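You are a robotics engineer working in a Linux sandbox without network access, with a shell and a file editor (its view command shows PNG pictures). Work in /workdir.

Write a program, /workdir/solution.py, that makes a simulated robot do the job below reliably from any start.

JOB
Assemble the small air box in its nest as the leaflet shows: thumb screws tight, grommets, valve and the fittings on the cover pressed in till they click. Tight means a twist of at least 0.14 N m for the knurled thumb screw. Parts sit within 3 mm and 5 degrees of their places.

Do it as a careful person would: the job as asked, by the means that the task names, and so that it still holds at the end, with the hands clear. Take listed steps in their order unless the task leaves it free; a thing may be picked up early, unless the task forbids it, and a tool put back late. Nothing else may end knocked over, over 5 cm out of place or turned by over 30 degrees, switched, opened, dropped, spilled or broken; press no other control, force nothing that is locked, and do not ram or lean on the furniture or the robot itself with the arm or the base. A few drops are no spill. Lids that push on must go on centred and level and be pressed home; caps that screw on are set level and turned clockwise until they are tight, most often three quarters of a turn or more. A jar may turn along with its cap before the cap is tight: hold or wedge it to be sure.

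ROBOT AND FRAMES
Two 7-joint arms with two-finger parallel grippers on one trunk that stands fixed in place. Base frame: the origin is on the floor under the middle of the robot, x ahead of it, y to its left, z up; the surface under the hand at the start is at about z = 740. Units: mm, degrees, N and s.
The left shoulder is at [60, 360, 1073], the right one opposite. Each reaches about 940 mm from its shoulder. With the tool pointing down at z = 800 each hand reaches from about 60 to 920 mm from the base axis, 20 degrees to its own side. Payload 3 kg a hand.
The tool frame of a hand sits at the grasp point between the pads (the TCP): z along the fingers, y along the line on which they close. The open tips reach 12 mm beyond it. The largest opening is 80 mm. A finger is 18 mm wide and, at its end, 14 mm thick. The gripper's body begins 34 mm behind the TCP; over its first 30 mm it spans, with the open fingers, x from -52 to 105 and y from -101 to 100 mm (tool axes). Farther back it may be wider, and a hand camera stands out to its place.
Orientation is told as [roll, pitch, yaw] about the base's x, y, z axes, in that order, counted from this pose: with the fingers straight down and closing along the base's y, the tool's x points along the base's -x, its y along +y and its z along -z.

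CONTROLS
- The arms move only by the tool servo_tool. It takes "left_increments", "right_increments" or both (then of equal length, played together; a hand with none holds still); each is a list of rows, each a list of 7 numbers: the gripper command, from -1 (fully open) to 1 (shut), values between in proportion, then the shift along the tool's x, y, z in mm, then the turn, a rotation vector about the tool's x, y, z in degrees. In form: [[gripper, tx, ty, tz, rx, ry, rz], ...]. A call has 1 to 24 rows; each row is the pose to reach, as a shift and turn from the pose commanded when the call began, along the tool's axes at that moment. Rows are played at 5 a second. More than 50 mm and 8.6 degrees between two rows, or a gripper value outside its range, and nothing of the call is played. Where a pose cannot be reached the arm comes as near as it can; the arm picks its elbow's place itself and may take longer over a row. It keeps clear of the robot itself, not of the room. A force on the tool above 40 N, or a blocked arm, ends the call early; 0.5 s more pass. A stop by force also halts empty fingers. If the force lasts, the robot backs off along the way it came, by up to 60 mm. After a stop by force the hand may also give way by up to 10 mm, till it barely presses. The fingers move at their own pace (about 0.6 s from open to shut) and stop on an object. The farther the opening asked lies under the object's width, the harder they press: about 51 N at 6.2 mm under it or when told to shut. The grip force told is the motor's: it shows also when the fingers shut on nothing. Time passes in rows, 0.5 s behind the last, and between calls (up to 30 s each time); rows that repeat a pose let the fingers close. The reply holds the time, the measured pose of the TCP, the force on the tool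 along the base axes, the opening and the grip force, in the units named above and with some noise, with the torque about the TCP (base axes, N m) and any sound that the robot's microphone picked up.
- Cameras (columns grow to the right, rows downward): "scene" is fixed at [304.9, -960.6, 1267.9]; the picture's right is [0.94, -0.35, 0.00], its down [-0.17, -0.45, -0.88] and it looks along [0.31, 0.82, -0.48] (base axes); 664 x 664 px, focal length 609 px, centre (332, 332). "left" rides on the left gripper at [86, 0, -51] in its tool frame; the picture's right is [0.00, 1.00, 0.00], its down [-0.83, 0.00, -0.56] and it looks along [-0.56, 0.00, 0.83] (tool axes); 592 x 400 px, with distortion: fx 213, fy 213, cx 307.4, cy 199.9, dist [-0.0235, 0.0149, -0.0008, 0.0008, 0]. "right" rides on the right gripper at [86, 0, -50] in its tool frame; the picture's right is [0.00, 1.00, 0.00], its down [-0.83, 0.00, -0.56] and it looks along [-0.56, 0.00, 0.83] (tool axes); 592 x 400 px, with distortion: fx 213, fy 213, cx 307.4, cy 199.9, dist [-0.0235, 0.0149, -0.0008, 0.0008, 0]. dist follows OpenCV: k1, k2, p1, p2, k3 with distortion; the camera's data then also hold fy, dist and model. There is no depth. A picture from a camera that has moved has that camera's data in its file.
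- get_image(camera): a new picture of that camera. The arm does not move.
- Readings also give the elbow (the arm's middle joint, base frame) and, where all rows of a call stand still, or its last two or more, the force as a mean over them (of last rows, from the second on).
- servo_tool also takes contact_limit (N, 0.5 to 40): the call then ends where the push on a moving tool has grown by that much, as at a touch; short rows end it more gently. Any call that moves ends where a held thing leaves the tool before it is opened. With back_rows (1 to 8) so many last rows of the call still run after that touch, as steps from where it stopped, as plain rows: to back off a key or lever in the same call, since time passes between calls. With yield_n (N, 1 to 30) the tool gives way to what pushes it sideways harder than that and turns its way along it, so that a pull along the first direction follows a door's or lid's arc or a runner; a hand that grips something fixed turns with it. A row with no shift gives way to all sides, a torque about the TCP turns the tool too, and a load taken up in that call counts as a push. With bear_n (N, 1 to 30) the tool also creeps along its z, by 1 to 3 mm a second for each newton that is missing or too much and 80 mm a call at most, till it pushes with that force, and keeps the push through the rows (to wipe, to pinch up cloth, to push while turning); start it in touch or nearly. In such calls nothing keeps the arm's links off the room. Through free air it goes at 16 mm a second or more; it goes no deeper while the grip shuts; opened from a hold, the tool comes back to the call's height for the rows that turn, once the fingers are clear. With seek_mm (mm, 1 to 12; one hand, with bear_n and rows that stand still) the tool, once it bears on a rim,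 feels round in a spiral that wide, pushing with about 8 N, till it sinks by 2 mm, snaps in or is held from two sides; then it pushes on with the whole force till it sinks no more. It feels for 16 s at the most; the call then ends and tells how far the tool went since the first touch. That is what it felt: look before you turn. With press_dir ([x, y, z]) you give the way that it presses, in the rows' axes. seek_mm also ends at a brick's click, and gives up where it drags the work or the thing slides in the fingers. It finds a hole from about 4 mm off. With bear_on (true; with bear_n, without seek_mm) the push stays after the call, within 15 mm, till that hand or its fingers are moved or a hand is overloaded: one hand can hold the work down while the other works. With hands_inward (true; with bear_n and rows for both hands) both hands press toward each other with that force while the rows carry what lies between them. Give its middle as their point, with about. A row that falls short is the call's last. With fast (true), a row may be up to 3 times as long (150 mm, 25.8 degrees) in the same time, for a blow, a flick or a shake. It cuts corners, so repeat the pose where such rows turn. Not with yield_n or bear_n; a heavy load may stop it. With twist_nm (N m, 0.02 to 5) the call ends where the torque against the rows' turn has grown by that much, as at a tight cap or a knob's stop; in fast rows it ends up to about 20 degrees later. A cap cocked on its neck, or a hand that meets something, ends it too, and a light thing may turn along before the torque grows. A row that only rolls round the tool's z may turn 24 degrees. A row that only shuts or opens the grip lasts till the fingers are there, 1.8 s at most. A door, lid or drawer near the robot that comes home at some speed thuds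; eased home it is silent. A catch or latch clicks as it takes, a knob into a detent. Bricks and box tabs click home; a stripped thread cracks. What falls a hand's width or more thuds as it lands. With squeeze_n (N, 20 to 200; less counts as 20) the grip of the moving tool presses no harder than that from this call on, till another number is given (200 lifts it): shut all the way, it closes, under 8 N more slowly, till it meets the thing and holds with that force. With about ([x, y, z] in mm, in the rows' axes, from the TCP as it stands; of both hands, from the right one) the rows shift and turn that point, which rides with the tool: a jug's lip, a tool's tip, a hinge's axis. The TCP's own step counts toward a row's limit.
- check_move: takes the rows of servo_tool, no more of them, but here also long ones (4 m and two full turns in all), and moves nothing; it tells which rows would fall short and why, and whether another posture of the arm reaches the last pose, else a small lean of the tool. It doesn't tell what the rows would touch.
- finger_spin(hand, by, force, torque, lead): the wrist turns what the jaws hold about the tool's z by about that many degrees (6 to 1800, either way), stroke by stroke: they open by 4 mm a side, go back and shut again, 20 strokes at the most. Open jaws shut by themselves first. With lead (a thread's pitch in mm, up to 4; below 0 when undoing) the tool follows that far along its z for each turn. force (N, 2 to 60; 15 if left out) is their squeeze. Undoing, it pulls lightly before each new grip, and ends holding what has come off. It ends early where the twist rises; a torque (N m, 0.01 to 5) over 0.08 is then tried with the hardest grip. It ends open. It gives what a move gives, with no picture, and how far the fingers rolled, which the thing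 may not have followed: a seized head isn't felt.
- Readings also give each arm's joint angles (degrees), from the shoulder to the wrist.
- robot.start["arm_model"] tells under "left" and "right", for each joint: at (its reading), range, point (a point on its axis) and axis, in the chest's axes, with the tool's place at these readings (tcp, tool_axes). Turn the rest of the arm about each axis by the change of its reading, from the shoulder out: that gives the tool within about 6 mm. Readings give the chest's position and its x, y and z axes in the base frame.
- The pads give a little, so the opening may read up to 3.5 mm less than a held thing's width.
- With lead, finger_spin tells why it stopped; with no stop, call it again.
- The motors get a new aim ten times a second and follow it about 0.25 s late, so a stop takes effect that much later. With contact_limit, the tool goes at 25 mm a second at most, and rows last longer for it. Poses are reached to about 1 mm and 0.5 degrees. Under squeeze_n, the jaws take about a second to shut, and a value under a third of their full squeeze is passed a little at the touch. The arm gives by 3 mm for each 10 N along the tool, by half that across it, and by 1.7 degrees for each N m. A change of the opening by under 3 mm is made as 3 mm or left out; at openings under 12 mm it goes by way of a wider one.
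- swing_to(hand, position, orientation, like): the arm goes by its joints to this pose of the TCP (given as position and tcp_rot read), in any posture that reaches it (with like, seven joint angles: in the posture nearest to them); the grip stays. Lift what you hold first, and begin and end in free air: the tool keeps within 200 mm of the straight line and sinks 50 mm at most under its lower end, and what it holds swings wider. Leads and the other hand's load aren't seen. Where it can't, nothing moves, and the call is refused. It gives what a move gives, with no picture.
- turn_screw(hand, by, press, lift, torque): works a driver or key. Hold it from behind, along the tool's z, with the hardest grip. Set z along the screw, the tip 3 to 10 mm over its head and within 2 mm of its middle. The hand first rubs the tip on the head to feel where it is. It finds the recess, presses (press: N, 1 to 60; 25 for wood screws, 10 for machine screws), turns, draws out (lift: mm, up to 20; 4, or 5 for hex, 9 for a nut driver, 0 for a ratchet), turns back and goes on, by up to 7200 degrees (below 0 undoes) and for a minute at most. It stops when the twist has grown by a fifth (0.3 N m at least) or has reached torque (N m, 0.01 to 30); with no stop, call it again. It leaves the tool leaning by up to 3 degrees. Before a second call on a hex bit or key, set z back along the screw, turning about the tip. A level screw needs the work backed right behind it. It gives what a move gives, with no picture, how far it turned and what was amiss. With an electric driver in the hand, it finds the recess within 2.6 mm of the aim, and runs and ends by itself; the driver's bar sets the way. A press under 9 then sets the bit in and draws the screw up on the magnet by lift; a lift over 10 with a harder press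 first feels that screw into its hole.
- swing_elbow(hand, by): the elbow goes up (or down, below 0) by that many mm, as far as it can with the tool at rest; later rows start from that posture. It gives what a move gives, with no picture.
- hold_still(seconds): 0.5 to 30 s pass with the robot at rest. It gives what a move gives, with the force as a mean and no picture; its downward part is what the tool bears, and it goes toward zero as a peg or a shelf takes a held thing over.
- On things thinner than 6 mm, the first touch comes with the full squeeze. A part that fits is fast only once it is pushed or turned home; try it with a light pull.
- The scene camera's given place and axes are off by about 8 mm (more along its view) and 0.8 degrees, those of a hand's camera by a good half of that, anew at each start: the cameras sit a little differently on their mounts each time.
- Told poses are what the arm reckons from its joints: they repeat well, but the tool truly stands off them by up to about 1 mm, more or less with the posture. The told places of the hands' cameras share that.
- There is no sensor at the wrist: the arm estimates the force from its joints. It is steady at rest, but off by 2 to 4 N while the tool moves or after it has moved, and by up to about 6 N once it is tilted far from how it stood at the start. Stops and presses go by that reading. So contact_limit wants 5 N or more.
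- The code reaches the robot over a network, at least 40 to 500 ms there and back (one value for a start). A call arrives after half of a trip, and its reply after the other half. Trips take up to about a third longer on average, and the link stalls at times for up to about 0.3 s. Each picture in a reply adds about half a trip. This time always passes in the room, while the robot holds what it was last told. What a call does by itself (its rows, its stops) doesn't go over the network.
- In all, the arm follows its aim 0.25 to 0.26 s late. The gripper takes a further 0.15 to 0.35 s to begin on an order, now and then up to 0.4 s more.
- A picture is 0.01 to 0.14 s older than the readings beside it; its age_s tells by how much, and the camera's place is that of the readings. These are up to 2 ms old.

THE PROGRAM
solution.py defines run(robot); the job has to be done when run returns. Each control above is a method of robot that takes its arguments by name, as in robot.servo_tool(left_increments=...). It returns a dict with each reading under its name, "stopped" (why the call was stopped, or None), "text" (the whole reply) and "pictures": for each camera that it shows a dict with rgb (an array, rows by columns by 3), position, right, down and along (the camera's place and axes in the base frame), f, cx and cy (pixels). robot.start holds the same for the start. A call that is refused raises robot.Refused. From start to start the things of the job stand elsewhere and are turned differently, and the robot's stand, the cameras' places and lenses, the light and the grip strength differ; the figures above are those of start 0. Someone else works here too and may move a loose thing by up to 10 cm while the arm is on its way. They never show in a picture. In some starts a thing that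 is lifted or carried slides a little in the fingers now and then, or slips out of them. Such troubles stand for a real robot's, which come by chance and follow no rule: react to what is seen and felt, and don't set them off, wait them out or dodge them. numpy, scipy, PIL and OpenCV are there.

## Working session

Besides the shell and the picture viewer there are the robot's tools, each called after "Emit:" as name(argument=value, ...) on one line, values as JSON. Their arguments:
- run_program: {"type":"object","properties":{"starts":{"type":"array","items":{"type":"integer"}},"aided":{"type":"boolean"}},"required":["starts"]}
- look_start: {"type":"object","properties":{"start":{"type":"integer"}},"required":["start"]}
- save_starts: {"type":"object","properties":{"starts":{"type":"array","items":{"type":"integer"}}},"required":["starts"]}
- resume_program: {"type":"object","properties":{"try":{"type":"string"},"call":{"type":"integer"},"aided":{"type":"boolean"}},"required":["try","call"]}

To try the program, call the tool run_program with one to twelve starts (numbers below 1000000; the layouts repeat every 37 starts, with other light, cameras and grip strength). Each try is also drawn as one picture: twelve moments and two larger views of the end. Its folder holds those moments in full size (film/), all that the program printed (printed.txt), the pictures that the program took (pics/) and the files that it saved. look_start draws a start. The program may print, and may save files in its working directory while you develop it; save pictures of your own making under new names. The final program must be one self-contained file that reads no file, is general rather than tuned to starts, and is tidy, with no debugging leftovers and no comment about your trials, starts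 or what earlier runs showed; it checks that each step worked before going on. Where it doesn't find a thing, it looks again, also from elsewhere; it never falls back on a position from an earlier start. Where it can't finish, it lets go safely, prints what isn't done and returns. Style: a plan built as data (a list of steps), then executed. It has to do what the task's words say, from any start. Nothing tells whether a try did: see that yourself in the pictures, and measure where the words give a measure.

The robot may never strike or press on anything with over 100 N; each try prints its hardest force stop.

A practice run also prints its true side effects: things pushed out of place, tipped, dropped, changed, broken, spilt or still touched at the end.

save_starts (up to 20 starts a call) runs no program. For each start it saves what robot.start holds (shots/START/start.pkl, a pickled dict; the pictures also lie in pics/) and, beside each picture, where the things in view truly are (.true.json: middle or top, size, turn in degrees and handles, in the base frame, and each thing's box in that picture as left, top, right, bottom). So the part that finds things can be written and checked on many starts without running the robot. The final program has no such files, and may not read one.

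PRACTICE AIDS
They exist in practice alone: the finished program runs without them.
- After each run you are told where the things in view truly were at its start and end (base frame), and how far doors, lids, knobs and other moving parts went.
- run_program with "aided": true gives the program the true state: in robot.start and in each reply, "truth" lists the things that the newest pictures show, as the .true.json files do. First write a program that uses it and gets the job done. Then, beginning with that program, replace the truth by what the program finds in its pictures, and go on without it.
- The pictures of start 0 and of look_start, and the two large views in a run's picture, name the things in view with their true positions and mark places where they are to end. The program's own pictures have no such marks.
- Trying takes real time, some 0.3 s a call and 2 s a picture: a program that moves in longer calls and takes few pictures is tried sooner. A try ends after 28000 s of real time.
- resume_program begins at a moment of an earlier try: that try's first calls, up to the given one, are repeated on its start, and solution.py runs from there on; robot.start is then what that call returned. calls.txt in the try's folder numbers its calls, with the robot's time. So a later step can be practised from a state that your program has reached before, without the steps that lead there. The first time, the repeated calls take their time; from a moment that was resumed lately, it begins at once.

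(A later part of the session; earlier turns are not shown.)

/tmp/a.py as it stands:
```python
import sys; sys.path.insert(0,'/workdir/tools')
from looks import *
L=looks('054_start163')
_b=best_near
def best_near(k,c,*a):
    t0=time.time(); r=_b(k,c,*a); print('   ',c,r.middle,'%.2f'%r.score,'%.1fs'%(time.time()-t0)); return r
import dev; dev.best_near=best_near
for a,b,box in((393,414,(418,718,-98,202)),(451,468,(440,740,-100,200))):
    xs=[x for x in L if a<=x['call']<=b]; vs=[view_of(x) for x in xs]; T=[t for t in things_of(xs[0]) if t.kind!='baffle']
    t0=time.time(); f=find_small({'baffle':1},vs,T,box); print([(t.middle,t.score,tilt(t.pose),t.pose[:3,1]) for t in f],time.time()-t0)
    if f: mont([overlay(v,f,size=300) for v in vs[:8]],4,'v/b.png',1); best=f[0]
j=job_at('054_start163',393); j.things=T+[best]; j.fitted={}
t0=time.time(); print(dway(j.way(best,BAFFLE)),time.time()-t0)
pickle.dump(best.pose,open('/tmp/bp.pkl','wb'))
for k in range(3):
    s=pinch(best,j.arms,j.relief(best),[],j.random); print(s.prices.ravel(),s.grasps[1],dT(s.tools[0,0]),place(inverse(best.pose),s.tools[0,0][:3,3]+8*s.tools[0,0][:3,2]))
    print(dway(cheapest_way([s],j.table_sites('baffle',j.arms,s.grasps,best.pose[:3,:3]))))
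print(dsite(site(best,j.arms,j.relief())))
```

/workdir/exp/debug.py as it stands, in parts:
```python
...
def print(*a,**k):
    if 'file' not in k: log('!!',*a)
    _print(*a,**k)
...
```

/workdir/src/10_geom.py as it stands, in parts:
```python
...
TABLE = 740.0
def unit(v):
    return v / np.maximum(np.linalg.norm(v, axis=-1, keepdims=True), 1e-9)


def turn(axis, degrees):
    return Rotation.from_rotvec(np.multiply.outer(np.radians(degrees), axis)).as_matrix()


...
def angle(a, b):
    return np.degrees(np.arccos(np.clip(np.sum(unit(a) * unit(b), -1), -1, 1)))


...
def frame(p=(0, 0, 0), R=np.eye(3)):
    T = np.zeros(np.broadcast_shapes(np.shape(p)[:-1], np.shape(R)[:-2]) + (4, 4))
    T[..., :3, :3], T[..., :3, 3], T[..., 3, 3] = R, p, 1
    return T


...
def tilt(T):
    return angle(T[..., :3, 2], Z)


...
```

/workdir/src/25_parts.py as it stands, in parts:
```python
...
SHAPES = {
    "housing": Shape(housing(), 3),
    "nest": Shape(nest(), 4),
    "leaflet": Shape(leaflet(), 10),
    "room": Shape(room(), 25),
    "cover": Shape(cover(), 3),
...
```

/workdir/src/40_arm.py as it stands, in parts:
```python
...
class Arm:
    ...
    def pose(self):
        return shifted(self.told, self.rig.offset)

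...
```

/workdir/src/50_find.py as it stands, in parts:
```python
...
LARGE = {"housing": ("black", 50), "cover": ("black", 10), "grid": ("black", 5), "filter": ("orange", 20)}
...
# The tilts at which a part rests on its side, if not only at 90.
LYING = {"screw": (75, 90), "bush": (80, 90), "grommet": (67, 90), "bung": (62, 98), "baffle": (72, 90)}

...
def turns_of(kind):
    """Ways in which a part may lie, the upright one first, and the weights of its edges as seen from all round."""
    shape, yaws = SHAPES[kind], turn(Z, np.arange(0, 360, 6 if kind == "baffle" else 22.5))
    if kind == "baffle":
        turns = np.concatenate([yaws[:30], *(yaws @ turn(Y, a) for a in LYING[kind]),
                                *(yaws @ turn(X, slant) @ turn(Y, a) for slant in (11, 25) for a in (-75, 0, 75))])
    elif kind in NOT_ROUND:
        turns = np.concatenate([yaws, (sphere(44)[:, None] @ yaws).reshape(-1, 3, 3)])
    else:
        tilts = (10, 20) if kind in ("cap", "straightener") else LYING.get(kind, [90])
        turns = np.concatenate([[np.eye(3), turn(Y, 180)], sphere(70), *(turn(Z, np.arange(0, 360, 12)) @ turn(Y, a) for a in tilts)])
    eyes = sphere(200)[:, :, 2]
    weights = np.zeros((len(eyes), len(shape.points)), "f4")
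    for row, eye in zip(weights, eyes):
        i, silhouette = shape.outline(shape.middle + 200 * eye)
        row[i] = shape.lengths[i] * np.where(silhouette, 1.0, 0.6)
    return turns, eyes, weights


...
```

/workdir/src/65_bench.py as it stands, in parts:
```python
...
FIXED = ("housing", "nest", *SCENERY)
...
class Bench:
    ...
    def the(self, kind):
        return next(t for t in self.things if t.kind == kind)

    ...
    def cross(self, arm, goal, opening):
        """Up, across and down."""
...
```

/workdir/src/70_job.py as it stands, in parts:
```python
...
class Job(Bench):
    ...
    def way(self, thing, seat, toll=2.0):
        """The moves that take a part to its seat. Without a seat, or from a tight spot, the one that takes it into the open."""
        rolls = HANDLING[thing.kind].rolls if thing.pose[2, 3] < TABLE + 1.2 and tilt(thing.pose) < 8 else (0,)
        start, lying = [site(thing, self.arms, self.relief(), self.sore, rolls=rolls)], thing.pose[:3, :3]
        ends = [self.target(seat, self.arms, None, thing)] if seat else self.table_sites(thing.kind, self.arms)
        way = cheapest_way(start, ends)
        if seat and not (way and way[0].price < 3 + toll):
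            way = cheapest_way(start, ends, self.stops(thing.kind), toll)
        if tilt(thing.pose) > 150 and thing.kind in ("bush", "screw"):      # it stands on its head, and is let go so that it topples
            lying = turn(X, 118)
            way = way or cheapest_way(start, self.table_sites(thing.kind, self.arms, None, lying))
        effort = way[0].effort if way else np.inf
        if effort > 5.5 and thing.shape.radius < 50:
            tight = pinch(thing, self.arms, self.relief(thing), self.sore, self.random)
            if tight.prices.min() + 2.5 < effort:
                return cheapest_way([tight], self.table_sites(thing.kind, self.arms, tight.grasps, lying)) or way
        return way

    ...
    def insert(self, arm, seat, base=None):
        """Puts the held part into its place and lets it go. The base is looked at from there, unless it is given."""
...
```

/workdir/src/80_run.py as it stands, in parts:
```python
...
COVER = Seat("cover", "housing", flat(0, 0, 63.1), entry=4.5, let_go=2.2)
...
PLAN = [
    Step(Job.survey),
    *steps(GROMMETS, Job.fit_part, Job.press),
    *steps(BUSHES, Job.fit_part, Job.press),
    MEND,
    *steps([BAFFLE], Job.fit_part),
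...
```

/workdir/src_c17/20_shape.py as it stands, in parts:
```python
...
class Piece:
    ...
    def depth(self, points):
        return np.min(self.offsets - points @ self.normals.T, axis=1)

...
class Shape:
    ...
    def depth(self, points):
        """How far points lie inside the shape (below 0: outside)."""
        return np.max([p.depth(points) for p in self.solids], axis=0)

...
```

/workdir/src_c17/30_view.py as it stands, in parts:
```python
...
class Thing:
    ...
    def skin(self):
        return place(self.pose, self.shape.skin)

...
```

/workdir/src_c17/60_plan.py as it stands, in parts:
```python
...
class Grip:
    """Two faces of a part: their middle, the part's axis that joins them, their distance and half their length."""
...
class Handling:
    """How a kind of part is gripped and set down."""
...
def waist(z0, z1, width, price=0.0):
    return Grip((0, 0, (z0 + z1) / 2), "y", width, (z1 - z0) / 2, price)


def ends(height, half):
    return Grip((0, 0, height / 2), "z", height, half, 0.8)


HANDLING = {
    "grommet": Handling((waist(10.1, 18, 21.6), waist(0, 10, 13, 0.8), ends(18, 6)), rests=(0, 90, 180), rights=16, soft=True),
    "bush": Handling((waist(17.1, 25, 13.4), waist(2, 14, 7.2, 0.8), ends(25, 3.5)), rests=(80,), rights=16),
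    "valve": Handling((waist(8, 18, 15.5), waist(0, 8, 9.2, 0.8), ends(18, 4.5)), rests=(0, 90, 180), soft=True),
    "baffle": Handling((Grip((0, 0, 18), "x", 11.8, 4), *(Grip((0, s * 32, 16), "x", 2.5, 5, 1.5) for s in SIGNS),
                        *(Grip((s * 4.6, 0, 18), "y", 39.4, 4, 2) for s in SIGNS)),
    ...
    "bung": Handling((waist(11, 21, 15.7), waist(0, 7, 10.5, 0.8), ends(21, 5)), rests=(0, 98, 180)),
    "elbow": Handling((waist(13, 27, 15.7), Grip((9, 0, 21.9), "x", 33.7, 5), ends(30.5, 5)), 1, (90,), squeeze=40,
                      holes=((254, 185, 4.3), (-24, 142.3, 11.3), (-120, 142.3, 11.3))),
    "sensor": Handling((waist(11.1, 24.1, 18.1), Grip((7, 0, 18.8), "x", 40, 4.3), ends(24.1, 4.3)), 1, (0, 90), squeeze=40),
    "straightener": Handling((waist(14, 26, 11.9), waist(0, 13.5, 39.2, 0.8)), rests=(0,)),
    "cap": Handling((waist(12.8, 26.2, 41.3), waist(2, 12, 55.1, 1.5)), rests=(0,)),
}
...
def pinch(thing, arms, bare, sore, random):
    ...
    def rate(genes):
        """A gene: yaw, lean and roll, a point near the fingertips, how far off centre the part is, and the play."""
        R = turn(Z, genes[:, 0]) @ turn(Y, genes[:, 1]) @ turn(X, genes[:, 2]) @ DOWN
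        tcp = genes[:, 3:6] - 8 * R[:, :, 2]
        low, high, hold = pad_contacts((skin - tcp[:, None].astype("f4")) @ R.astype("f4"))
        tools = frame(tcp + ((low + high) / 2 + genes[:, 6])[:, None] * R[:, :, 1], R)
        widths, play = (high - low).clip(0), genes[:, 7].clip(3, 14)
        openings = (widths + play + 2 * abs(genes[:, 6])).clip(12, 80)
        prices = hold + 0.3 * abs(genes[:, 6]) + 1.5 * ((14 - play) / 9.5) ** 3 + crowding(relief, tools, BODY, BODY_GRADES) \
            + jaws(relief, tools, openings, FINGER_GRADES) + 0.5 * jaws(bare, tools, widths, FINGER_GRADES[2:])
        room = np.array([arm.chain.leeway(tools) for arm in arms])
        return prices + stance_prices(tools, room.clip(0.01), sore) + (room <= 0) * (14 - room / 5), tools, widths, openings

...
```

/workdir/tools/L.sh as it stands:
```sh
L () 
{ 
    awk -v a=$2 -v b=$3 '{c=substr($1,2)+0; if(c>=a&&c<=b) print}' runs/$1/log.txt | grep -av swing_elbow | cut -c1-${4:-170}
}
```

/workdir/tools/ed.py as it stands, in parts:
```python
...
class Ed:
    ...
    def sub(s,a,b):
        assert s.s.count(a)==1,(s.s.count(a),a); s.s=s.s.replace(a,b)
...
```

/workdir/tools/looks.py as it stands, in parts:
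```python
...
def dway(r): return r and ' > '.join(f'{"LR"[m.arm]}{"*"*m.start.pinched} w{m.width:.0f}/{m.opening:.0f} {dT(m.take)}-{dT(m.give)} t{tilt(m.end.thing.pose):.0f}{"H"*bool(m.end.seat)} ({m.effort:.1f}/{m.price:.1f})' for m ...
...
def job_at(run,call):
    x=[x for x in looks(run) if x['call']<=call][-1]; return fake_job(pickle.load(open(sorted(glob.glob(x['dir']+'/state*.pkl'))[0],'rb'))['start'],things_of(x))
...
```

```bash
cd /workdir && export OMP_NUM_THREADS=1 OPENBLAS_NUM_THREADS=1 && python - <<'E'
import sys; sys.path.insert(0,'tools')
from ed import Ed
with Ed('src/70_job.py') as e:
    e.sub("if effort > 5.5 and thing.shape.radius < 50:","if effort > 5.5 and thing.kind not in LARGE:")
with Ed('src/60_plan.py') as e:
    e.sub("""        prices = hold + 0.3 * abs(genes[:, 6])""","""        hold += (np.linalg.norm(genes[:, 3:6] - thing.middle, axis=1) / 18 - 1).clip(0)
        prices = hold + 0.3 * abs(genes[:, 6])""")
E
python /tmp/a.py | tail -9; . tools/L.sh; L 054_start164 355 700 170 | grep -av "truth\|posture" | awk 'NR<100'
```

```text
[(array([566.59,  61.97, 778.49]), np.float64(0.6326912786784967), np.float64(90.65885673487307), array([0.87, 0.16, 0.47]))] 2.985776901245117
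L* w22/36 u4y11-u4y-109 t91 (0.8/3.1) 12.93270993232727
[0.76 0.76] [22.34] u3y11 [ 5.99 13.04 11.15]
L* w22/36 u3y11-u3y-79 t91 (0.8/3.1)
[0.76 0.76] [22.1] u4y-169 [ 4.41 -7.08 10.96]
L* w22/35 u4y-169-u4y-79 t91 (0.8/3.1)
[0.75 0.75] [22.19] u2y-169 [ 4.93 10.94 11.04]
L* w22/36 u2y-169-u2y-169 t91 (0.8/3.1)

[355 715s]   measured baffle[ 925.  -170.6  751. ] t0 s0.48 local [270.5 315.3  11. ] moved 1.0 0 (was s0.45)
[355 715s]   way R w39/47 u45y-136-u45y180 t0 (10.5/19.1) > R w12/26 d0y90-d0y0 t0H (0.1/0.3)
[363 742s]     feel 0.0 z759.5 xy[-0.3 -0.1] 
[365 743s]      stopped: stopped in row 1 (right hand): the held thing left the tool; the commanded pose is now the measured one
[366 746s]     grip True w39.0/39.4 gf26.3
[368 748s]     load [-2.3 -0.5  0.3] [ 0.2 -8.3  0.5] s0.78 w39.0 gf26.7
[368 748s]   set_down
[371 763s]     feel 0.5 z757.5 xy[1.1 0.5] 
[373 766s]   released at [   9.4 -199.    -1.5] tilt 0.1
[382 784s]   measured baffle[399.9  89.4 746. ] t72 s0.28 local [  10.5 -209.8    6. ] moved 11.5 72 (was s0.78)
[397 813s]   measured baffle[400.7  89.1 744.8] t72 s0.42 local [  10.7 -209.1    4.8] moved 11.2 72 (was s0.78)
[397 813s]   way L w39/53 u57y179-d15y-90 t0H (6.7/8.3)
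[408 848s]     feel -0.6 z763.2 xy[-0.6 -0.2] 
[410 849s]      stopped: stopped in row 1 (left hand): the held thing left the tool; the commanded pose is now the measured one
[411 853s]     grip True w39.0/39.4 gf26.8
[413 854s]     load [0.2 0.7 0.4] [-0.  -4.1 -0.3] s0.55 w39.0 gf26.8
[413 854s]   insert
[415 858s]      stopped: stopped in row 8 (left hand): the held thing left the tool; the commanded pose is now the measured one
[415 860s] !! fit part (baffle): the baffle has slipped from the hand
[418 864s]   look over [294. 594.  80. 380.]
[434 893s]   stock(8 views): baffle[401.8 181.6 744.7] t72 s0.52 | missing ['screw']
[435 893s] STEP 10 fit_part baffle try 2 cpu 119
[443 919s]   measured baffle[401.8 181.7 744.7] t67 s0.64 local [ -81.8 -207.9    4.7] moved 0.1 5 (was s0.52)
[443 919s]   way L w39/53 d37y-157-u30y0 t0 (5.6/10.3) > L w12/26 u15y90-u15y0 t0H (0.4/0.5)
[449 941s]     feel 0.5 z765.8 xy[ 0.4 -0.1] 
[451 942s]      stopped: stopped in row 1 (left hand): the held thing left the tool; the commanded pose is now the measured one
[452 946s]     grip True w39.0/39.4 gf26.7
[454 948s]     load [-0.9  0.6  0.3] [ 0.7 -0.6  0.6] s0.56 w39.0 gf27.0
[454 948s]   set_down
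[457 959s]     feel 3.1 z765.9 xy[ 0.6 -0.4] touch
[459 962s]   released at [-429.5 -199.4    1. ] tilt 0.2
[466 975s]   measured baffle[410.3 528.5 751. ] t0 s0.58 local [-428.6 -199.5   11. ] moved 1.4 0 (was s0.56)
[466 975s]   way L w12/26 u15y90-u15y0 t0H (0.4/0.5)
[471 991s]     feel 0.1 z766.0 xy[-0.2  0.3] 
[473 995s]     grip True w11.1/11.8 gf27.5
[475 996s]     load [-0.3  0.1  0.4] [ 1.8 -1.   0.5] s0.56 w11.1 gf28.0
[475 996s]   insert
[478 1005s]     load [-1.3 -0.4 -1.8] [  0.9 -10.9  -0.1] s0.82 w11.1 gf27.7
[478 1005s]     sighted housing [0.4 0.8 0.3] 0.0 s0.62 n1
[482 1010s]     load [ 0.3  0.2 -0.1] [-0.   1.7 -0.1] s0.83 w11.1 gf28.1
[482 1010s]     sighted housing [-0.5  1.1  0.3] 0.0 s0.65 n1
[486 1015s]     load [ 0.2 -0.1  0.2] [-0.   1.2  0.1] s0.82 w11.1 gf27.7
[486 1015s]     sighted housing FAILED
[490 1023s]     feel 1.4 z802.9 xy[ 0.3 -0.1] 
[491 1026s]     feel 6.8 z784.0 xy[ 0.1 -0.2] touch
[496 1034s]     feel 6.8 z784.0 xy[0.7 0.1] touch
[501 1043s]     feel 6.3 z783.5 xy[-0.3  0. ] touch
[506 1051s]     feel 6.7 z783.9 xy[0.2 0.2] touch
[509 1057s]     feel 6.5 z783.7 xy[ 0.1 -0.6] touch
[512 1063s]     feel 6.2 z783.4 xy[ 0.4 -0. ] touch
[517 1070s]     feel 23.6 z800.8 xy[0.  0.1] touch
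[520 1073s]     load [-0.   0.   0.3] [-0.3  1.   0.2] s0.83 w11.1 gf28.3
[520 1073s]     sighted housing [0.2 0.  0.2] 0.0 s0.65 n1
[523 1079s]     feel 0.4 z802.3 xy[-0.1 -0.1] 
[524 1082s]     feel 4.2 z781.8 xy[ 0.3 -0.5] touch
[529 1091s]     feel 4.8 z782.4 xy[-0.   0.3] touch
[534 1098s]     feel 22.2 z799.8 xy[-0.6 -0.1] touch
[539 1105s]     feel 22.3 z799.9 xy[ 0.  -0.1] touch
[544 1112s]     feel 22.1 z799.7 xy[ 0.6 -0.2] touch
[549 1120s]     feel 16.4 z794.0 xy[-0.8  0.1] touch
[554 1127s]     feel 21.7 z799.3 xy[ 0.4 -0.6] touch
[557 1130s]     load [ 0.  -0.   0.1] [-0.1  0.1  0.1] s0.83 w11.1 gf27.9
[557 1130s]     sighted housing [-0.2 -0.   0.3] 0.1 s0.67 n1
[561 1137s]     feel 0.5 z802.6 xy[ 0.  -0.1] 
[565 1144s]     feel 4.5 z782.3 xy[0.  0.1] touch
[570 1152s]     feel 21.7 z799.5 xy[-0.3 -0.3] touch
[575 1159s]     feel 21.7 z799.5 xy[0.5 0.3] touch
[580 1167s]     feel 13.8 z791.6 xy[-1.1 -0.4] touch
[585 1174s]     feel 21.0 z798.8 xy[-0.4 -0.2] touch
[590 1181s]     feel 22.3 z800.1 xy[-0.1 -0.4] touch
[595 1188s]     feel 20.8 z798.6 xy[0.1 0.4] touch
[600 1195s]     feel 22.3 z800.1 xy[-0.3 -0.6] touch
[602 1198s] !! fit part (baffle): the baffle does not go in
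[604 1199s]     load [-0.2  0.1  0. ] [ 0.1 -0.3  0.1] s0.84 w11.1 gf28.0
[604 1199s]   set_down
[607 1210s]     feel 2.6 z766.2 xy[-0.3 -0. ] touch
[609 1214s]   released at [  10.1 -200.2    0.6] tilt 0.3
[611 1215s] STEP 10 fit_part baffle try 3 cpu 136
[620 1237s]   measured baffle[424.1  89.1 746. ] t90 s0.56 local [  10.7 -185.7    6. ] moved 15.6 90 (was s0.84)
[620 1237s]   way L w39/53 u0y180-u18y90 t72 (2.8/2.9) > L w39/53 u57y-90-d15y-90 t0H (5.1/6.7)
[631 1270s]     feel -0.2 z761.9 xy[-0.2  0.3] 
[633 1271s]      stopped: stopped in row 1 (left hand): the held thing left the tool; the commanded pose is now the measured one
[634 1275s]     grip True w39.0/39.4 gf26.3
[636 1277s]     load [0.2 0.3 0.4] [-0.5  2.1  0. ] s0.61 w39.0 gf26.3
[636 1277s]   set_down
[639 1290s]     feel 2.1 z762.5 xy[-0.  -0.1] touch
[641 1293s]   released at [-440.3 -200.     1.4] tilt 71.8
[652 1310s]   measured baffle[409.9 530.5 744.7] t72 s0.50 local [-430.6 -199.8    4.7] moved 0.8 0 (was s0.61)
[652 1310s]   way L w39/53 u57y-90-d15y-90 t0H (5.1/6.7)
[658 1326s]     feel 0.2 z763.9 xy[-0.2 -0.4] 
[660 1327s]      stopped: stopped in row 1 (left hand): the held thing left the tool; the commanded pose is now the measured one
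[661 1331s]     grip True w39.0/39.4 gf26.7
[663 1332s]     load [-0.   0.5  0.8] [-0.  -8.4 -0.5] s0.63 w39.0 gf26.3
[663 1332s]   insert
[666 1341s]     load [-1.2 -0.2  1. ] [-0.1 -2.1  0.4] s0.70 w39.0 gf26.9
[666 1341s]     sighted housing [ 0.1 -0.   0.7] 0.0 s0.53 n1
[670 1346s]     load [-0.1 -0.   0.2] [0.1 0.4 0.1] s0.67 w39.0 gf26.2
[670 1346s]     sighted housing [-0.1 -0.2  0.5] 0.0 s0.61 n1
[674 1353s]     feel -0.0 z808.2 xy[0.4 0.1] 
```

```bash
cd /workdir && . tools/L.sh; L 054_start160 1955 2355 150 | grep -av "truth\|posture\|feel\|sighted" | awk 'NR<100'
```

```text
[1955 3857s] STEP 39 press bung try 1 cpu 293
[1955 3857s]   stance left d0y180
[1959 3862s]      heard snap
[1959 3864s]     bear(30, 8) d[-1.1 -0.2 -5.7] z860.1 F[-14.1   5.8  30.6]
[1962 3867s] STEP 40 fit_part elbow try 1 cpu 293
[1973 3891s]   measured elbow[ 566.6 -363.8  747.3] t92 s0.58 local [464.6   6.8   7.3] moved 0.6 2 (was s0.52)
[1973 3891s]   way R w34/48 u7r7y58-d0y60 t90 (0.3/0.6) > L w34/48 d30y-120-u60y-0 t0H (0.5/3.0)
[1980 3917s]      stopped: stopped in row 1 (right hand): the held thing left the tool; the commanded pose is now the measured one
[1981 3920s]     grip True w33.1/33.7 gf42.6
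[1983 3921s]     load [-0.  -0.2 -0.7] [ 2.5  0.7 -1.5] s0.55 w33.1 gf42.6
[1983 3921s]   set_down
[1987 3930s]   released at [299.8 -54.3   8.8] tilt 89.9
[1997 3950s]   measured elbow[ 522.5 -190.3  748.3] t90 s0.44 local [291.2 -37.4   8.3] moved 2.3 0 (was s0.55)
[2007 3968s]   measured elbow[ 522.4 -190.4  748.4] t90 s0.43 local [291.3 -37.5   8.4] moved 2.2 0 (was s0.55)
[2007 3968s]   way L w34/48 d31r7y-116-u60y90 t0H (1.5/2.6) > L w16/30 d0y-0-d0y-90 t0H (0.1/0.1)
[2017 3999s]     grip True w32.8/33.7 gf31.8
[2019 4001s]     load [-0.1 -0.1  0.3] [-0.2  0.9  0.6] s0.62 w32.8 gf32.1
[2019 4001s]   insert
[2022 4005s]      heard thud
[2022 4005s]      stopped: stopped in row 23 (left hand): the held thing left the tool; the commanded pose is now the measured one
[2022 4010s] !! fit part (elbow): the elbow has slipped from the hand
[2025 4013s]   look over [270. 570.  50. 350.]
[2041 4037s]   stock(8 views): elbow[324.8 154.5 748.1] t90 s0.55 | missing []
[2042 4037s] STEP 40 fit_part elbow try 2 cpu 325
[2048 4048s]   measured elbow[325.2 154.2 748.3] t90 s0.52 local [ -53.3 -234.9    8.3] moved 0.6 0 (was s0.55)
[2048 4048s]   way L w34/48 u11r8y20-u7y90 t90 (0.7/0.7) > L w34/48 d30y-90-u60y-0 t0H (0.5/3.0)
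[2058 4078s]     grip True w32.8/33.7 gf31.7
[2060 4080s]     load [-0.1 -0.1 -0.1] [ 1.2  3.1 -0.7] s0.63 w32.8 gf31.4
[2060 4080s]   set_down
[2061 4080s]      stopped: stopped in row 21 (left hand): the held thing left the tool; the commanded pose is now the measured one
[2061 4086s] !! fit part (elbow): the elbow has slipped from the hand
[2064 4089s]   look over [423. 723. 314. 614.]
[2082 4114s]   stock(8 views): elbow[565.6 459.4 755.3] t180 s0.59 | missing []
[2083 4114s] STEP 40 fit_part elbow try 3 cpu 340
[2089 4127s]   measured elbow[565.9 459.9 755.2] t180 s0.50 local [-359.     5.6   15.2] moved 0.5 0 (was s0.59)
[2089 4127s]   way L* w19/32 d4y-163-d4y-43 t180 (0.8/3.1)
[2100 4167s]     grip True w16.5/18.7 gf34.1
[2102 4168s]     load [-0.3  0.  -0. ] [-0.3  1.1 -0. ] s0.55 w16.5 gf34.3
[2102 4168s]   set_down
[2108 4186s]   released at [196.9  64.3  30.6] tilt 179.7
[2118 4202s]   measured elbow[620.6 -89.6 755.3] t180 s0.56 local [190.3  60.7  15.3] moved 0.8 0 (was s0.55)
[2118 4202s]   way L* w19/33 d1y-59-d1y-59 t180 (0.8/3.1)
[2127 4237s]     grip True w16.8/18.6 gf33.1
[2129 4239s]     load [-0.2  0.2  0.8] [ 0.4 -1.4  0.2] s0.55 w16.8 gf33.5
[2129 4239s]   set_down
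[2136 4258s]   released at [-422.8   83.8   30.3] tilt 179.9
[2145 4277s]   measured elbow[639.1 531.1 755.3] t180 s0.52 local [-430.3   78.8   15.2] moved 0.9 0 (was s0.55)
[2145 4277s]   way L* w19/33 d0y-61-d0y-31 t180 (0.8/3.1)
[2156 4317s]     grip True w16.5/18.7 gf33.9
[2158 4319s]     load [-0.2  0.2  0.6] [-0.2 -1.9  0.3] s0.56 w16.5 gf33.7
[2158 4319s]   set_down
[2165 4338s]   released at [193.7  67.5  30.8] tilt 179.7
[2174 4353s]   measured elbow[619.9 -88.8 755.3] t180 s0.55 local [189.6  59.9  15.3] moved 0.5 0 (was s0.56)
[2174 4353s]   way L* w19/33 d1y-111-d1y-111 t180 (0.8/3.1)
[2184 4390s]     grip True w16.5/18.8 gf33.2
[2186 4392s]     load [ 0.2 -0.1  0.2] [0.2 0.9 0.1] s0.62 w16.5 gf33.2
[2186 4392s]   set_down
[2192 4410s]   released at [-427.    87.2   29.8] tilt 179.8
[2200 4425s]   measured elbow[640.2 531.9 755.3] t180 s0.52 local [-431.1   79.9   15.2] moved 0.7 0 (was s0.62)
[2200 4425s]   way L* w19/33 u2y-47-u2y-47 t180 (0.8/3.1)
[2210 4456s]     grip True w16.2/18.7 gf34.6
[2212 4458s]     load [-0.2 -0.1  0.2] [0.1 0.4 0.3] s0.51 w16.2 gf34.2
[2212 4458s]   set_down
[2216 4467s]   released at [-286.2   87.1   30.2] tilt 179.9
[2225 4485s]   measured elbow[640.7 390.8 755.3] t180 s0.52 local [-290.    80.5   15.2] moved 0.6 0 (was s0.51)
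[2225 4485s]   way L* w19/33 d1y-53-d1y-53 t180 (0.8/3.1)
[2237 4525s]     grip True w16.5/18.8 gf33.6
[2239 4527s]     load [-0.1  0.   0.5] [0.1 0.8 0.7] s0.52 w16.5 gf34.1
[2239 4527s]   set_down
[2245 4545s]   released at [193.4  67.5  30. ] tilt 179.9
[2257 4565s]   measured elbow[620.  -88.8 755.3] t180 s0.52 local [189.6  60.   15.3] moved 0.6 0 (was s0.52)
[2257 4565s] !! fit part (elbow): the elbow does not come to lie as needed
[2258 4568s]   look over [ 270.  940. -489.  601.]
[2350 4708s]   measured cap[ 708.2 -297.7  765.4] t0 s0.70 local [398.4 148.4  25.4] moved 1.0 0 (was s0.68)
[2350 4708s]   measured straightener[ 820.3 -173.5  753. ] t0 s0.58 local [274.2 260.4  13. ] moved 1.2 0 (was s0.57)
[2350 4708s]   measured sensor[736.  -96.3 754.9] t0 s0.54 local [197.  176.1  14.9] moved 1.2 0 (was s0.54)
[2350 4708s]   measured elbow[619.5 -88.2 755.3] t180 s0.53 local [189.   59.5  15.3] moved 0.7 0 (was s0.52)
[2350 4708s]   stock(40 views): | missing []
[2355 4725s] !! FAILED at 40 t=4725 cpu=467 mem=340
```

```bash
cd /workdir && export OMP_NUM_THREADS=1 OPENBLAS_NUM_THREADS=1 && cat > tools/poses.py <<'E'
import sys; sys.path.insert(0,'/workdir/tools')
from looks import *
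from scipy.spatial import ConvexHull
def stable(kind):
    sh=SHAPES[kind]; P=np.vstack([np.vstack([p.low,p.high]) for p in sh.solids]); H=ConvexHull(P)
    g=np.random.default_rng(0).uniform(P.min(0),P.max(0),(40000,3)); com=g[sh.depth(g)>0].mean(0); out=[]
    eq=np.unique(H.equations.round(4),axis=0)
    for n in eq:
        d=-(n[:3]@com+n[3]); foot=com+d*n[:3]
        if (H.equations[:,:3]@foot+H.equations[:,3]).max()<1e-2:
            up=-n[:3]
            if HANDLING[kind].symmetry>2: up=np.array([0,np.hypot(up[0],up[1]),up[2]])
            if all(angle(up,u)>14 for u in out): out.append(up)
    return out
def lay(kind,up,xy,yaw):
    ax=np.cross(up,Z); R=turn(Z,yaw)@turn(unit(ax) if np.linalg.norm(ax)>1e-6 else X,angle(up,Z)); sh=SHAPES[kind]
    return Thing(kind,sh,frame(np.r_[xy,TABLE]-R@sh.middle*(1,1,0)-Z*np.min(sh.skin@R[2]),R),0.6)
if __name__=='__main__':
    j=job_at('054_start163',393); base=[t for t in j.things if t.kind in FIXED]; H=j.the('housing')
    cover=Thing('cover',SHAPES['cover'],H.pose@COVER.pose)
    seats={s.seat.kind:s.seat for s in PLAN if s.seat}
    for kind in sys.argv[1:]:
        for up in stable(kind):
            for xy,yaw in(((430,-150),20),((520,330),130)):
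                t=lay(kind,up,xy,yaw); j.things=base+[t]+[cover]*(seats[kind].base=='cover'); t0=time.time()
                print(kind,up.round(2),f't{tilt(t.pose):.0f}',dway(j.way(t,seats[kind])),f'{time.time()-t0:.0f}s',flush=True)
E
(python tools/poses.py elbow sensor cap straightener > /tmp/p1 2>&1 &  python tools/poses.py grommet bush valve baffle screw bung > /tmp/p2 2>&1; wait); cat /tmp/p1 /tmp/p2
```

```text
elbow [ 1.    0.   -0.08] t95 L w16/30 d12y20-u83y90 t0H (1.6/3.7) 1s
elbow [ 1.    0.   -0.08] t95 L w16/30 u42y-50-d53y-90 t0H (0.9/1.8) 0s
elbow [ 0.96  0.26 -0.08] t95 R w30/44 u45y120-d30y180 t90 (2.8/3.1) > R w34/48 d30y90-u60y180 t0H (0.5/1.7) 13s
elbow [ 0.96  0.26 -0.08] t95 L w30/44 u45y-130-d30y-120 t90 (2.4/2.8) > R w34/48 d30y150-u60y180 t0H (0.5/1.7) 13s
elbow [ 0.96 -0.26 -0.08] t95 R w30/44 d30y98-u37y180 t90 (2.3/3.4) > L w34/48 u45y-90-d45y180 t0H (0.8/1.4) 12s
elbow [ 0.96 -0.26 -0.08] t95 L w30/44 u45y30-d30y-150 t90 (2.4/2.7) > L w34/48 u45y120-d45y180 t0H (0.8/1.4) 11s
elbow [ 0.77 -0.   -0.64] t130 R* w19/33 u9y20-u9y20 t130 (0.8/3.1) 18s
elbow [ 0.77 -0.   -0.64] t130 L* w11/24 u8y-50-u8y10 t130 (0.8/3.1) 16s
elbow [ 0. -0.  1.] t0 L w34/48 d8y-70-d7y-0 t0H (0.4/0.4) 0s
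elbow [ 0. -0.  1.] t0 L w34/48 d8y-140-d8y180 t0H (0.2/0.2) 0s
elbow [ 0.  0. -1.] t180 R* w19/33 d10y-165-d10y165 t180 (0.8/3.1) 19s
elbow [ 0.  0. -1.] t180 L* w19/33 u6y-12-u6y-12 t180 (0.8/3.1) 20s
elbow [-0.12  0.99 -0.09] t95 R w34/42 d28r7y114-u67y180 t0H (3.3/4.8) 0s
elbow [-0.12  0.99 -0.09] t95 L w34/48 d14r7y-134-d7y180 t90 (1.1/1.1) > R w34/48 d30y180-u60y180 t0H (0.5/1.7) 13s
elbow [-0.12 -0.99 -0.09] t95 R w34/48 u8r7y103-d0y-150 t90 (0.4/0.4) > L w34/48 u45y-150-d45y180 t0H (0.8/1.4) 13s
elbow [-0.12 -0.99 -0.09] t95 L w34/48 u12r7y31-u15y-90 t90 (1.2/1.3) > L w34/48 u45y90-d45y180 t0H (0.8/1.4) 14s
elbow [-0.18  0.32 -0.93] t158 R* w19/32 u13y-24-u13y-24 t158 (0.8/3.2) 21s
elbow [-0.18  0.32 -0.93] t158 L* w19/33 d9y-134-d9y-134 t158 (0.8/3.1) 19s
elbow [-0.18 -0.32 -0.93] t158 R* w19/32 u12y76-u12y-14 t158 (0.8/3.2) 18s
elbow [-0.18 -0.32 -0.93] t158 L* w19/33 u7y8-u7y8 t158 (0.8/3.1) 19s
elbow [-0.63 -0.    0.78] t39 R w16/30 u24y20-d15y90 t0H (0.3/0.4) 0s
elbow [-0.63 -0.    0.78] t39 L w16/30 d39y-50-d0y-90 t0H (1.1/1.1) 0s
elbow [-1.  0. -0.] t90 L w16/30 d37y-160-u53y90 t0H (1.0/1.8) > L w34/48 d0y180-u0y-0 t0H (0.1/0.1) 14s
elbow [-1.  0. -0.] t90 L w16/30 d37y-50-u53y90 t0H (0.8/1.6) > L w34/48 d0y180-u0y-0 t0H (0.1/0.1) 14s
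sensor [ 1. -0.  0.] t90 L w18/32 u22y-160-d67y-0 t0H (2.8/6.7) 21s
sensor [ 1. -0.  0.] t90 L w18/32 u22y-50-d67y-0 t0H (0.8/4.7) 0s
sensor [0.86 0.   0.52] t59 R w18/32 u9y20-u67y180 t0H (0.2/1.9) 0s
sensor [0.86 0.   0.52] t59 L w18/32 u44y-50-d15y-0 t0H (0.8/1.3) 0s
sensor [0. 1. 0.] t90 R w40/54 u52y-70-d37y90 t0H (1.7/2.1) 0s
sensor [0. 1. 0.] t90 L w40/54 d30y-140-u52y90 t0 (0.5/2.0) > L w40/54 d0y90-d0y-90 t0H (0.1/0.1) 21s
sensor [0. 0. 1.] t0 R w18/32 u15y20-u15y180 t0H (0.3/0.3) 0s
sensor [0. 0. 1.] t0 L w40/54 d8y-140-d8y-90 t0H (0.2/0.2) 0s
sensor [-0. -0. -1.] t180 R w40/54 u52y-70-d30y90 t90 (3.3/5.8) > R w40/54 u52y90-d37y90 t0H (1.7/2.1) 21s
sensor [-0. -0. -1.] t180 L w40/54 u52y-140-d30y-120 t90 (3.9/6.4) > L w40/54 u45y-120-d45y-90 t0H (0.9/1.5) 21s
sensor [-0. -1. -0.] t90 L w40/54 d7y-70-d7y-90 t90 (0.3/0.3) > L w40/54 u45y90-d45y-90 t0H (0.9/1.5) 20s
sensor [-0. -1. -0.] t90 L w40/54 u45y-140-d45y-90 t0H (1.4/2.0) 0s
sensor [-0.57  0.    0.82] t35 R w18/32 u27y20-d8y180 t0H (0.8/0.8) 0s
sensor [-0.57  0.    0.82] t35 L w18/32 u42y130-u7y180 t0H (1.0/1.0) 0s
sensor [-1.  0. -0.] t90 L w18/32 d37y-160-u52y-60 t0 (1.0/1.8) > L w40/54 d0y-150-d0y-90 t0H (0.1/0.1) 21s
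sensor [-1.  0. -0.] t90 L w18/32 u60y130-d30y180 t0H (1.5/2.7) 0s
cap [ 0.    0.95 -0.32] t109 R w41/55 u41y-70-d67y90 t0H (1.5/2.9) 1s
cap [ 0.    0.95 -0.32] t109 L w41/55 d34y-140-u75y-165 t0H (1.3/3.0) 1s
cap [0. 0. 1.] t0 R w41/55 u8y30-u7y-180 t0H (0.3/0.3) 1s
cap [0. 0. 1.] t0 L w41/55 d8y180-d7y0 t0H (0.3/0.3) 1s
cap [ 0.  0. -1.] t180 R* w55/68 d8y-153-d8y172 t180 (0.8/3.1) 8s
cap [ 0.  0. -1.] t180 L* w55/68 d7y-161-d7y-156 t180 (0.8/3.1) 8s
straightener [0. 1. 0.] t90 R w39/53 u45y-70-d45y90 t0H (1.5/2.1) 1s
straightener [0. 1. 0.] t90 L w39/53 u45y40-d45y180 t0H (1.5/2.1) 0s
straightener [ 0.    0.68 -0.74] t137 R w39/53 u62y-70-d75y90 t0H (4.9/6.5) 3s
straightener [ 0.    0.68 -0.74] t137 L* w42/56 d8y-166-d8y-166 t137 (0.8/3.1) 9s
straightener [0. 0. 1.] t0 R w12/26 u8y30-u7y-180 t0H (0.5/0.5) 1s
straightener [0. 0. 1.] t0 L w12/26 d8y180-d7y0 t0H (0.4/0.4) 1s
straightener [ 0.  0. -1.] t180 R* w39/53 u9y38-u9y-27 t180 (0.8/3.1) 6s
straightener [ 0.  0. -1.] t180 L* w39/53 u7y7-u7y57 t180 (0.8/3.1) 7s
grommet [0. 1. 0.] t90 R w22/36 d30y110-u60y-90 t0H (0.5/1.6) 0s
grommet [0. 1. 0.] t90 L w22/36 u7y40-u7y-0 t90 (0.2/0.2) > R w22/36 d30y180-u60y-90 t0H (0.5/1.6) 27s
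grommet [0.   0.92 0.39] t67 R w22/36 d30y110-u37y-90 t0H (0.5/0.9) 0s
grommet [0.   0.92 0.39] t67 L w22/36 d37y-140-u30y-105 t0H (1.3/3.4) 0s
grommet [0. 0. 1.] t0 R w22/36 d8y-150-d7y90 t0H (0.2/0.2) 0s
grommet [0. 0. 1.] t0 L w22/36 d8y180-d8y-90 t0H (0.1/0.1) 0s
grommet [ 0.  0. -1.] t180 R w13/27 d30y135-u44y90 t90 (1.9/4.4) > R w22/36 d30y90-u60y-90 t0H (0.5/1.6) 25s
grommet [ 0.  0. -1.] t180 L w13/27 d30y-150-u44y180 t90 (1.9/4.4) > R w22/36 d30y180-u60y-90 t0H (0.5/1.6) 25s
bush [0.   0.98 0.18] t80 R w13/27 u35y-70-d45y90 t0H (0.6/1.2) 0s
bush [0.   0.98 0.18] t80 L w13/27 u50y40-d30y120 t0H (1.6/4.6) 0s
bush [0. 0. 1.] t0 R w13/27 d8y-150-d7y90 t0H (0.2/0.2) 0s
bush [0. 0. 1.] t0 L w13/27 d8y180-d8y-90 t0H (0.1/0.1) 1s
bush [ 0.  0. -1.] t180 R w7/21 u30y-45-d32y180 t118 (1.2/3.9) 101s
bush [ 0.  0. -1.] t180 L w7/21 d30y-135-u32y-0 t118 (1.2/3.9) 102s
valve [0. 1. 0.] t90 R w16/30 d30y110-u52y-90 t0 (1.1/2.6) > R w16/30 d8y180-d8y135 t0H (0.6/1.9) 17s
valve [0. 1. 0.] t90 L w16/30 d30y-140-u52y-150 t0 (1.1/2.6) > R w16/30 d8y165-d8y135 t0H (0.6/1.9) 18s
valve [0.   0.93 0.36] t69 R w16/30 u54y-70-d15y120 t0H (2.2/4.7) 0s
valve [0.   0.93 0.36] t69 L w16/30 d31y-140-u37y15 t0 (0.5/0.9) > L w16/30 u8y15-u8y-45 t0H (0.6/1.9) 18s
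valve [0. 0. 1.] t0 R w16/30 u8y30-u8y-45 t0H (0.6/1.9) 0s
valve [0. 0. 1.] t0 L w16/30 u8y-15-u8y-45 t0H (0.6/1.9) 0s
valve [ 0.  0. -1.] t180 R w9/23 d30y90-u52y90 t90 (2.3/4.7) > R w16/30 d30y90-u52y30 t0 (1.1/2.6) > R w16/30 d8y180-d8y135 t0H (0.6/1.9) 17s
valve [ 0.  0. -1.] t180 L w9/23 d30y-90-u52y180 t90 (2.0/4.0) > R w16/30 d30y180-u52y90 t0 (1.0/3.0) > L w16/30 u8y15-u8y-45 t0H (0.6/1.9) 17s
baffle [0.95 0.   0.32] t72 R w39/53 u3y20-u3y90 t72 (2.9/3.0) > L w39/53 u57y-90-d15y-90 t0H (5.1/6.9) 8s
baffle [0.95 0.   0.32] t72 L* w9/20 d7y-140-d7y90 t72 (3.3/3.3) 12s
baffle [0. 1. 0.] t90 R w12/26 u75y-70-d15y180 t0H (2.0/2.0) 0s
baffle [0. 1. 0.] t90 L w12/26 u75y40-d15y180 t0H (2.0/2.0) 0s
baffle [-0.  0.  1.] t0 L w12/26 d8y-70-d8y180 t0H (0.4/0.4) 0s
baffle [-0.  0.  1.] t0 L w12/26 d8y-140-d8y180 t0H (0.2/0.2) 1s
baffle [-0. -0. -1.] t180 L* w12/25 d6y-70-d6y-160 t180 (1.3/3.6) 12s
baffle [-0. -0. -1.] t180 L* w12/25 d7y-140-d7y-140 t180 (1.1/3.4) 12s
baffle [-0. -1. -0.] t90 R w12/26 u60y110-d30y180 t0H (2.3/4.1) 0s
baffle [-0. -1. -0.] t90 L w12/26 u75y-140-d15y180 t0H (2.2/2.2) 0s
baffle [-0.95  0.    0.32] t72 L w39/53 u3y-160-u3y-90 t72 (3.4/3.4) > L w39/53 u57y90-d15y-90 t0H (5.1/6.9) 6s
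baffle [-0.95  0.    0.32] t72 L* w9/23 u7r7y41-u7r6y1 t72 (2.9/3.0) 12s
screw [0.   0.97 0.24] t76 R w21/35 u38y-70-d37y90 t0H (0.6/1.0) 1s
screw [0.   0.97 0.24] t76 L w21/35 u38y40-d37y-75 t0H (0.6/1.0) 1s
screw [0. 0. 1.] t0 R w21/35 d8y-150-d7y75 t0H (0.1/0.1) 1s
screw [0. 0. 1.] t0 L w21/35 d8y-150-d7y0 t0H (0.1/0.1) 1s
screw [ 0.  0. -1.] t180 R w11/25 u60y-15-d29y90 t75 (3.0/5.3) > R w21/35 u30y90-d45y105 t0H (0.4/1.0) 19s
screw [ 0.  0. -1.] t180 L w11/25 u60y15-d29y-90 t75 (3.0/5.3) > L w21/35 u30y-90-d45y-75 t0H (0.4/1.0) 19s
bung [ 0.    0.99 -0.15] t98 R w16/30 u53y-70-d45y120 t0H (2.2/4.3) 1s
bung [ 0.    0.99 -0.15] t98 L w16/30 d23y-140-u75y90 t0H (0.9/2.6) 0s
bung [0.   0.88 0.47] t62 R w16/30 u47y-70-d15y15 t0H (0.8/0.9) 0s
bung [0.   0.88 0.47] t62 L w16/30 u40y40-d23y-90 t0H (0.8/1.0) 0s
bung [0. 0. 1.] t0 R w16/30 d7y-165-d7y15 t0H (0.2/0.3) 0s
bung [0. 0. 1.] t0 L w16/30 d8y180-d7y0 t0H (0.2/0.2) 0s
bung [ 0.  0. -1.] t180 L w10/24 d30y-165-u44y-90 t98 (2.6/4.4) > L w16/30 d31y-90-u68y90 t0H (1.0/2.3) 8s
bung [ 0.  0. -1.] t180 L w10/24 d30y-135-u44y-90 t98 (2.4/4.2) > L w16/30 d31y-90-u68y90 t0H (1.0/2.3) 7s
```

```bash
cd /workdir && export OMP_NUM_THREADS=1 OPENBLAS_NUM_THREADS=1 && python - <<'E'
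import sys; sys.path.insert(0,'tools')
from ed import Ed
with Ed('src/60_plan.py') as e:
    e.sub("""    "elbow": Handling((waist(13, 27, 15.7), Grip((9, 0, 21.9), "x", 33.7, 5), ends(30.5, 5)), 1, (90,), squeeze=40,
                      holes=""","""    "elbow": Handling((waist(13, 27, 15.7), Grip((9, 0, 21.9), "x", 33.7, 5), ends(30.5, 5), Grip((0, 0, 3.5), "x", 10.8, 3.5, 1)),
                      1, (90,), squeeze=40, holes=""")
    e.sub("""waist(0, 13.5, 39.2, 0.8)), rests=(0,)),""","""waist(0, 13.5, 39.2, 0.8))),""")
    e.sub("""waist(2, 12, 55.1, 1.5)), rests=(0,)),""","""waist(2, 12, 55.1, 1.5)), rests=(0, 109)),""")
with Ed('src/50_find.py') as e:
    e.sub("""LYING = {"screw": (75, 90), "bush": (80, 90), "grommet": (67, 90), "bung": (62, 98), "baffle": (72, 90)}""",
          """LYING = {"screw": (75, 90), "bush": (80, 90), "grommet": (67, 90), "bung": (62, 98), "baffle": (72, 90),
         "cap": (109,), "straightener": (90, 137)}""")
    e.sub("""        tilts = (10, 20) if kind in ("cap", "straightener") else LYING.get(kind, [90])
""","""        tilts = LYING.get(kind, (90,)) + (10, 20) * (shape.radius > 22 and kind != "screw")
""".replace('(shape.radius > 22 and kind != "screw")','(kind in ("cap", "straightener"))'))
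with Ed('src/70_job.py') as e:
    e.sub("if effort > 5.5 and thing.kind not in LARGE:","if effort > (3.5 if thing.shape.radius < 50 else 7) + toll and thing.kind not in LARGE:")
E
(python tools/poses.py elbow > /tmp/p1 2>&1 &  python tools/poses.py cap straightener baffle > /tmp/p2 2>&1; wait); cat /tmp/p1 /tmp/p2
```

```text
elbow [ 1.    0.   -0.08] t95 L w16/30 d12y20-u83y90 t0H (1.6/3.7) 1s
elbow [ 1.    0.   -0.08] t95 L w16/30 u42y-50-d53y-90 t0H (0.9/1.8) 0s
elbow [ 0.96  0.26 -0.08] t95 R w30/44 u45y120-d30y180 t90 (2.8/3.1) > R w34/48 d30y90-u60y180 t0H (0.5/1.7) 14s
elbow [ 0.96  0.26 -0.08] t95 L w30/44 u45y-130-d30y-120 t90 (2.4/2.8) > R w34/48 d30y150-u60y180 t0H (0.5/1.7) 12s
elbow [ 0.96 -0.26 -0.08] t95 R w30/44 d30y98-u37y180 t90 (2.3/3.4) > L w34/48 u45y-90-d45y180 t0H (0.8/1.4) 14s
elbow [ 0.96 -0.26 -0.08] t95 L w30/44 u45y30-d30y-150 t90 (2.4/2.7) > L w34/48 u45y120-d45y180 t0H (0.8/1.4) 13s
elbow [ 0.77 -0.   -0.64] t130 R* w19/33 u9y20-u9y20 t130 (0.8/3.1) 19s
elbow [ 0.77 -0.   -0.64] t130 L* w11/24 u8y-50-u8y10 t130 (0.8/3.1) 21s
elbow [ 0. -0.  1.] t0 L w34/48 d8y-70-d7y-0 t0H (0.4/0.4) 0s
elbow [ 0. -0.  1.] t0 L w34/48 d8y-140-d8y180 t0H (0.2/0.2) 0s
elbow [ 0.  0. -1.] t180 R w11/25 u60y-70-d30y90 t90 (3.4/4.2) > R w34/48 u52y90-d37y-0 t0H (1.7/3.5) 11s
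elbow [ 0.  0. -1.] t180 L w11/25 u60y-140-d30y-120 t90 (3.8/4.6) > L w34/48 u45y-120-d45y180 t0H (0.8/1.4) 12s
elbow [-0.12  0.99 -0.09] t95 R w34/42 d28r7y114-u67y180 t0H (3.3/4.8) 0s
elbow [-0.12  0.99 -0.09] t95 L w34/48 d14r7y-134-d7y180 t90 (1.1/1.1) > R w34/48 d30y180-u60y180 t0H (0.5/1.7) 12s
elbow [-0.12 -0.99 -0.09] t95 R w34/48 u8r7y103-d0y-150 t90 (0.4/0.4) > L w34/48 u45y-150-d45y180 t0H (0.8/1.4) 12s
elbow [-0.12 -0.99 -0.09] t95 L w34/48 u12r7y31-u15y-90 t90 (1.2/1.3) > L w34/48 u45y90-d45y180 t0H (0.8/1.4) 12s
elbow [-0.18  0.32 -0.93] t158 R w11/25 d42r11y159-u30y90 t90 (3.5/4.3) > R w34/48 d30y90-u60y180 t0H (0.5/1.7) 12s
elbow [-0.18  0.32 -0.93] t158 L w11/25 d42r11y-91-u30y180 t90 (3.1/4.1) > R w34/48 d30y180-u60y180 t0H (0.5/1.7) 12s
elbow [-0.18 -0.32 -0.93] t158 L w11/25 u42r11y61-d30y-120 t90 (3.1/3.9) > L w34/48 u45y-120-d45y180 t0H (0.8/1.4) 13s
elbow [-0.18 -0.32 -0.93] t158 L* w19/33 u7y11-u7y11 t158 (0.8/3.1) 19s
elbow [-0.63 -0.    0.78] t39 R w16/30 u24y20-d15y90 t0H (0.3/0.4) 0s
elbow [-0.63 -0.    0.78] t39 L w16/30 d39y-50-d0y-90 t0H (1.1/1.1) 0s
elbow [-1.  0. -0.] t90 L w16/30 d37y-160-u53y90 t0H (1.0/1.8) > L w34/48 d0y180-u0y-0 t0H (0.1/0.1) 13s
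elbow [-1.  0. -0.] t90 L w16/30 d37y-50-u53y90 t0H (0.8/1.6) > L w34/48 d0y180-u0y-0 t0H (0.1/0.1) 14s
cap [ 0.    0.95 -0.32] t109 R w41/55 u41y-70-d67y90 t0H (1.5/2.9) 1s
cap [ 0.    0.95 -0.32] t109 L w41/55 d34y-140-u75y-165 t0H (1.3/3.0) 1s
cap [0. 0. 1.] t0 R w41/55 u8y30-u7y-180 t0H (0.3/0.3) 1s
cap [0. 0. 1.] t0 L w41/55 d8y180-d7y0 t0H (0.3/0.3) 1s
cap [ 0.  0. -1.] t180 R w55/69 d30y120-u41y-0 t109 (1.9/2.4) > R w41/55 u49y180-d60y90 t0H (1.7/2.7) 15s
cap [ 0.  0. -1.] t180 L w55/69 d30y-150-u41y-0 t109 (1.9/2.4) > R w41/55 u49y180-d60y90 t0H (1.7/2.7) 12s
straightener [0. 1. 0.] t90 R w39/53 u45y-70-d45y90 t0H (1.5/2.1) 1s
straightener [0. 1. 0.] t90 L w39/53 u45y40-d45y180 t0H (1.5/2.1) 0s
straightener [ 0.    0.68 -0.74] t137 R w39/53 u32y-70-d15y120 t90 (1.2/1.3) > R w39/53 u45y120-d45y90 t0H (1.5/2.1) 12s
straightener [ 0.    0.68 -0.74] t137 L w39/53 d17y-140-u30y-0 t90 (1.0/1.3) > R w39/53 u45y180-d45y90 t0H (1.5/2.1) 12s
straightener [0. 0. 1.] t0 R w12/26 u8y30-u7y-180 t0H (0.5/0.5) 1s
straightener [0. 0. 1.] t0 L w12/26 d8y180-d7y0 t0H (0.4/0.4) 1s
straightener [ 0.  0. -1.] t180 R w39/53 u45y-15-d37y90 t90 (1.5/2.6) > R w39/53 u45y90-d45y90 t0H (1.5/2.1) 13s
straightener [ 0.  0. -1.] t180 L w39/53 u45y-15-d37y-90 t90 (1.5/2.6) > L w39/53 u45y-90-d45y180 t0H (1.5/2.1) 13s
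baffle [0.95 0.   0.32] t72 R w39/53 u3y20-u3y90 t72 (2.9/3.0) > L w39/53 u57y-90-d15y-90 t0H (5.1/6.9) 9s
baffle [0.95 0.   0.32] t72 L w39/53 u57y-50-d15y-90 t0H (6.1/7.8) 7s
baffle [0. 1. 0.] t90 R w12/26 u75y-70-d15y180 t0H (2.0/2.0) 0s
baffle [0. 1. 0.] t90 L w12/26 u75y40-d15y180 t0H (2.0/2.0) 0s
baffle [-0.  0.  1.] t0 L w12/26 d8y-70-d8y180 t0H (0.4/0.4) 0s
baffle [-0.  0.  1.] t0 L w12/26 d8y-140-d8y180 t0H (0.2/0.2) 1s
baffle [-0. -0. -1.] t180 L* w12/25 d7y-70-d7y-70 t180 (1.0/3.4) 11s
baffle [-0. -0. -1.] t180 L* w12/26 d8y-140-d8y-170 t180 (1.0/3.4) 10s
baffle [-0. -1. -0.] t90 R w12/26 u60y110-d30y180 t0H (2.3/4.1) 0s
baffle [-0. -1. -0.] t90 L w12/26 u75y-140-d15y180 t0H (2.2/2.2) 0s
baffle [-0.95  0.    0.32] t72 L w39/53 u3y-160-u3y-90 t72 (3.4/3.4) > L w39/53 u57y90-d15y-90 t0H (5.1/6.9) 6s
baffle [-0.95  0.    0.32] t72 L w39/53 u57y130-d15y-90 t0H (6.3/8.1) 8s
```

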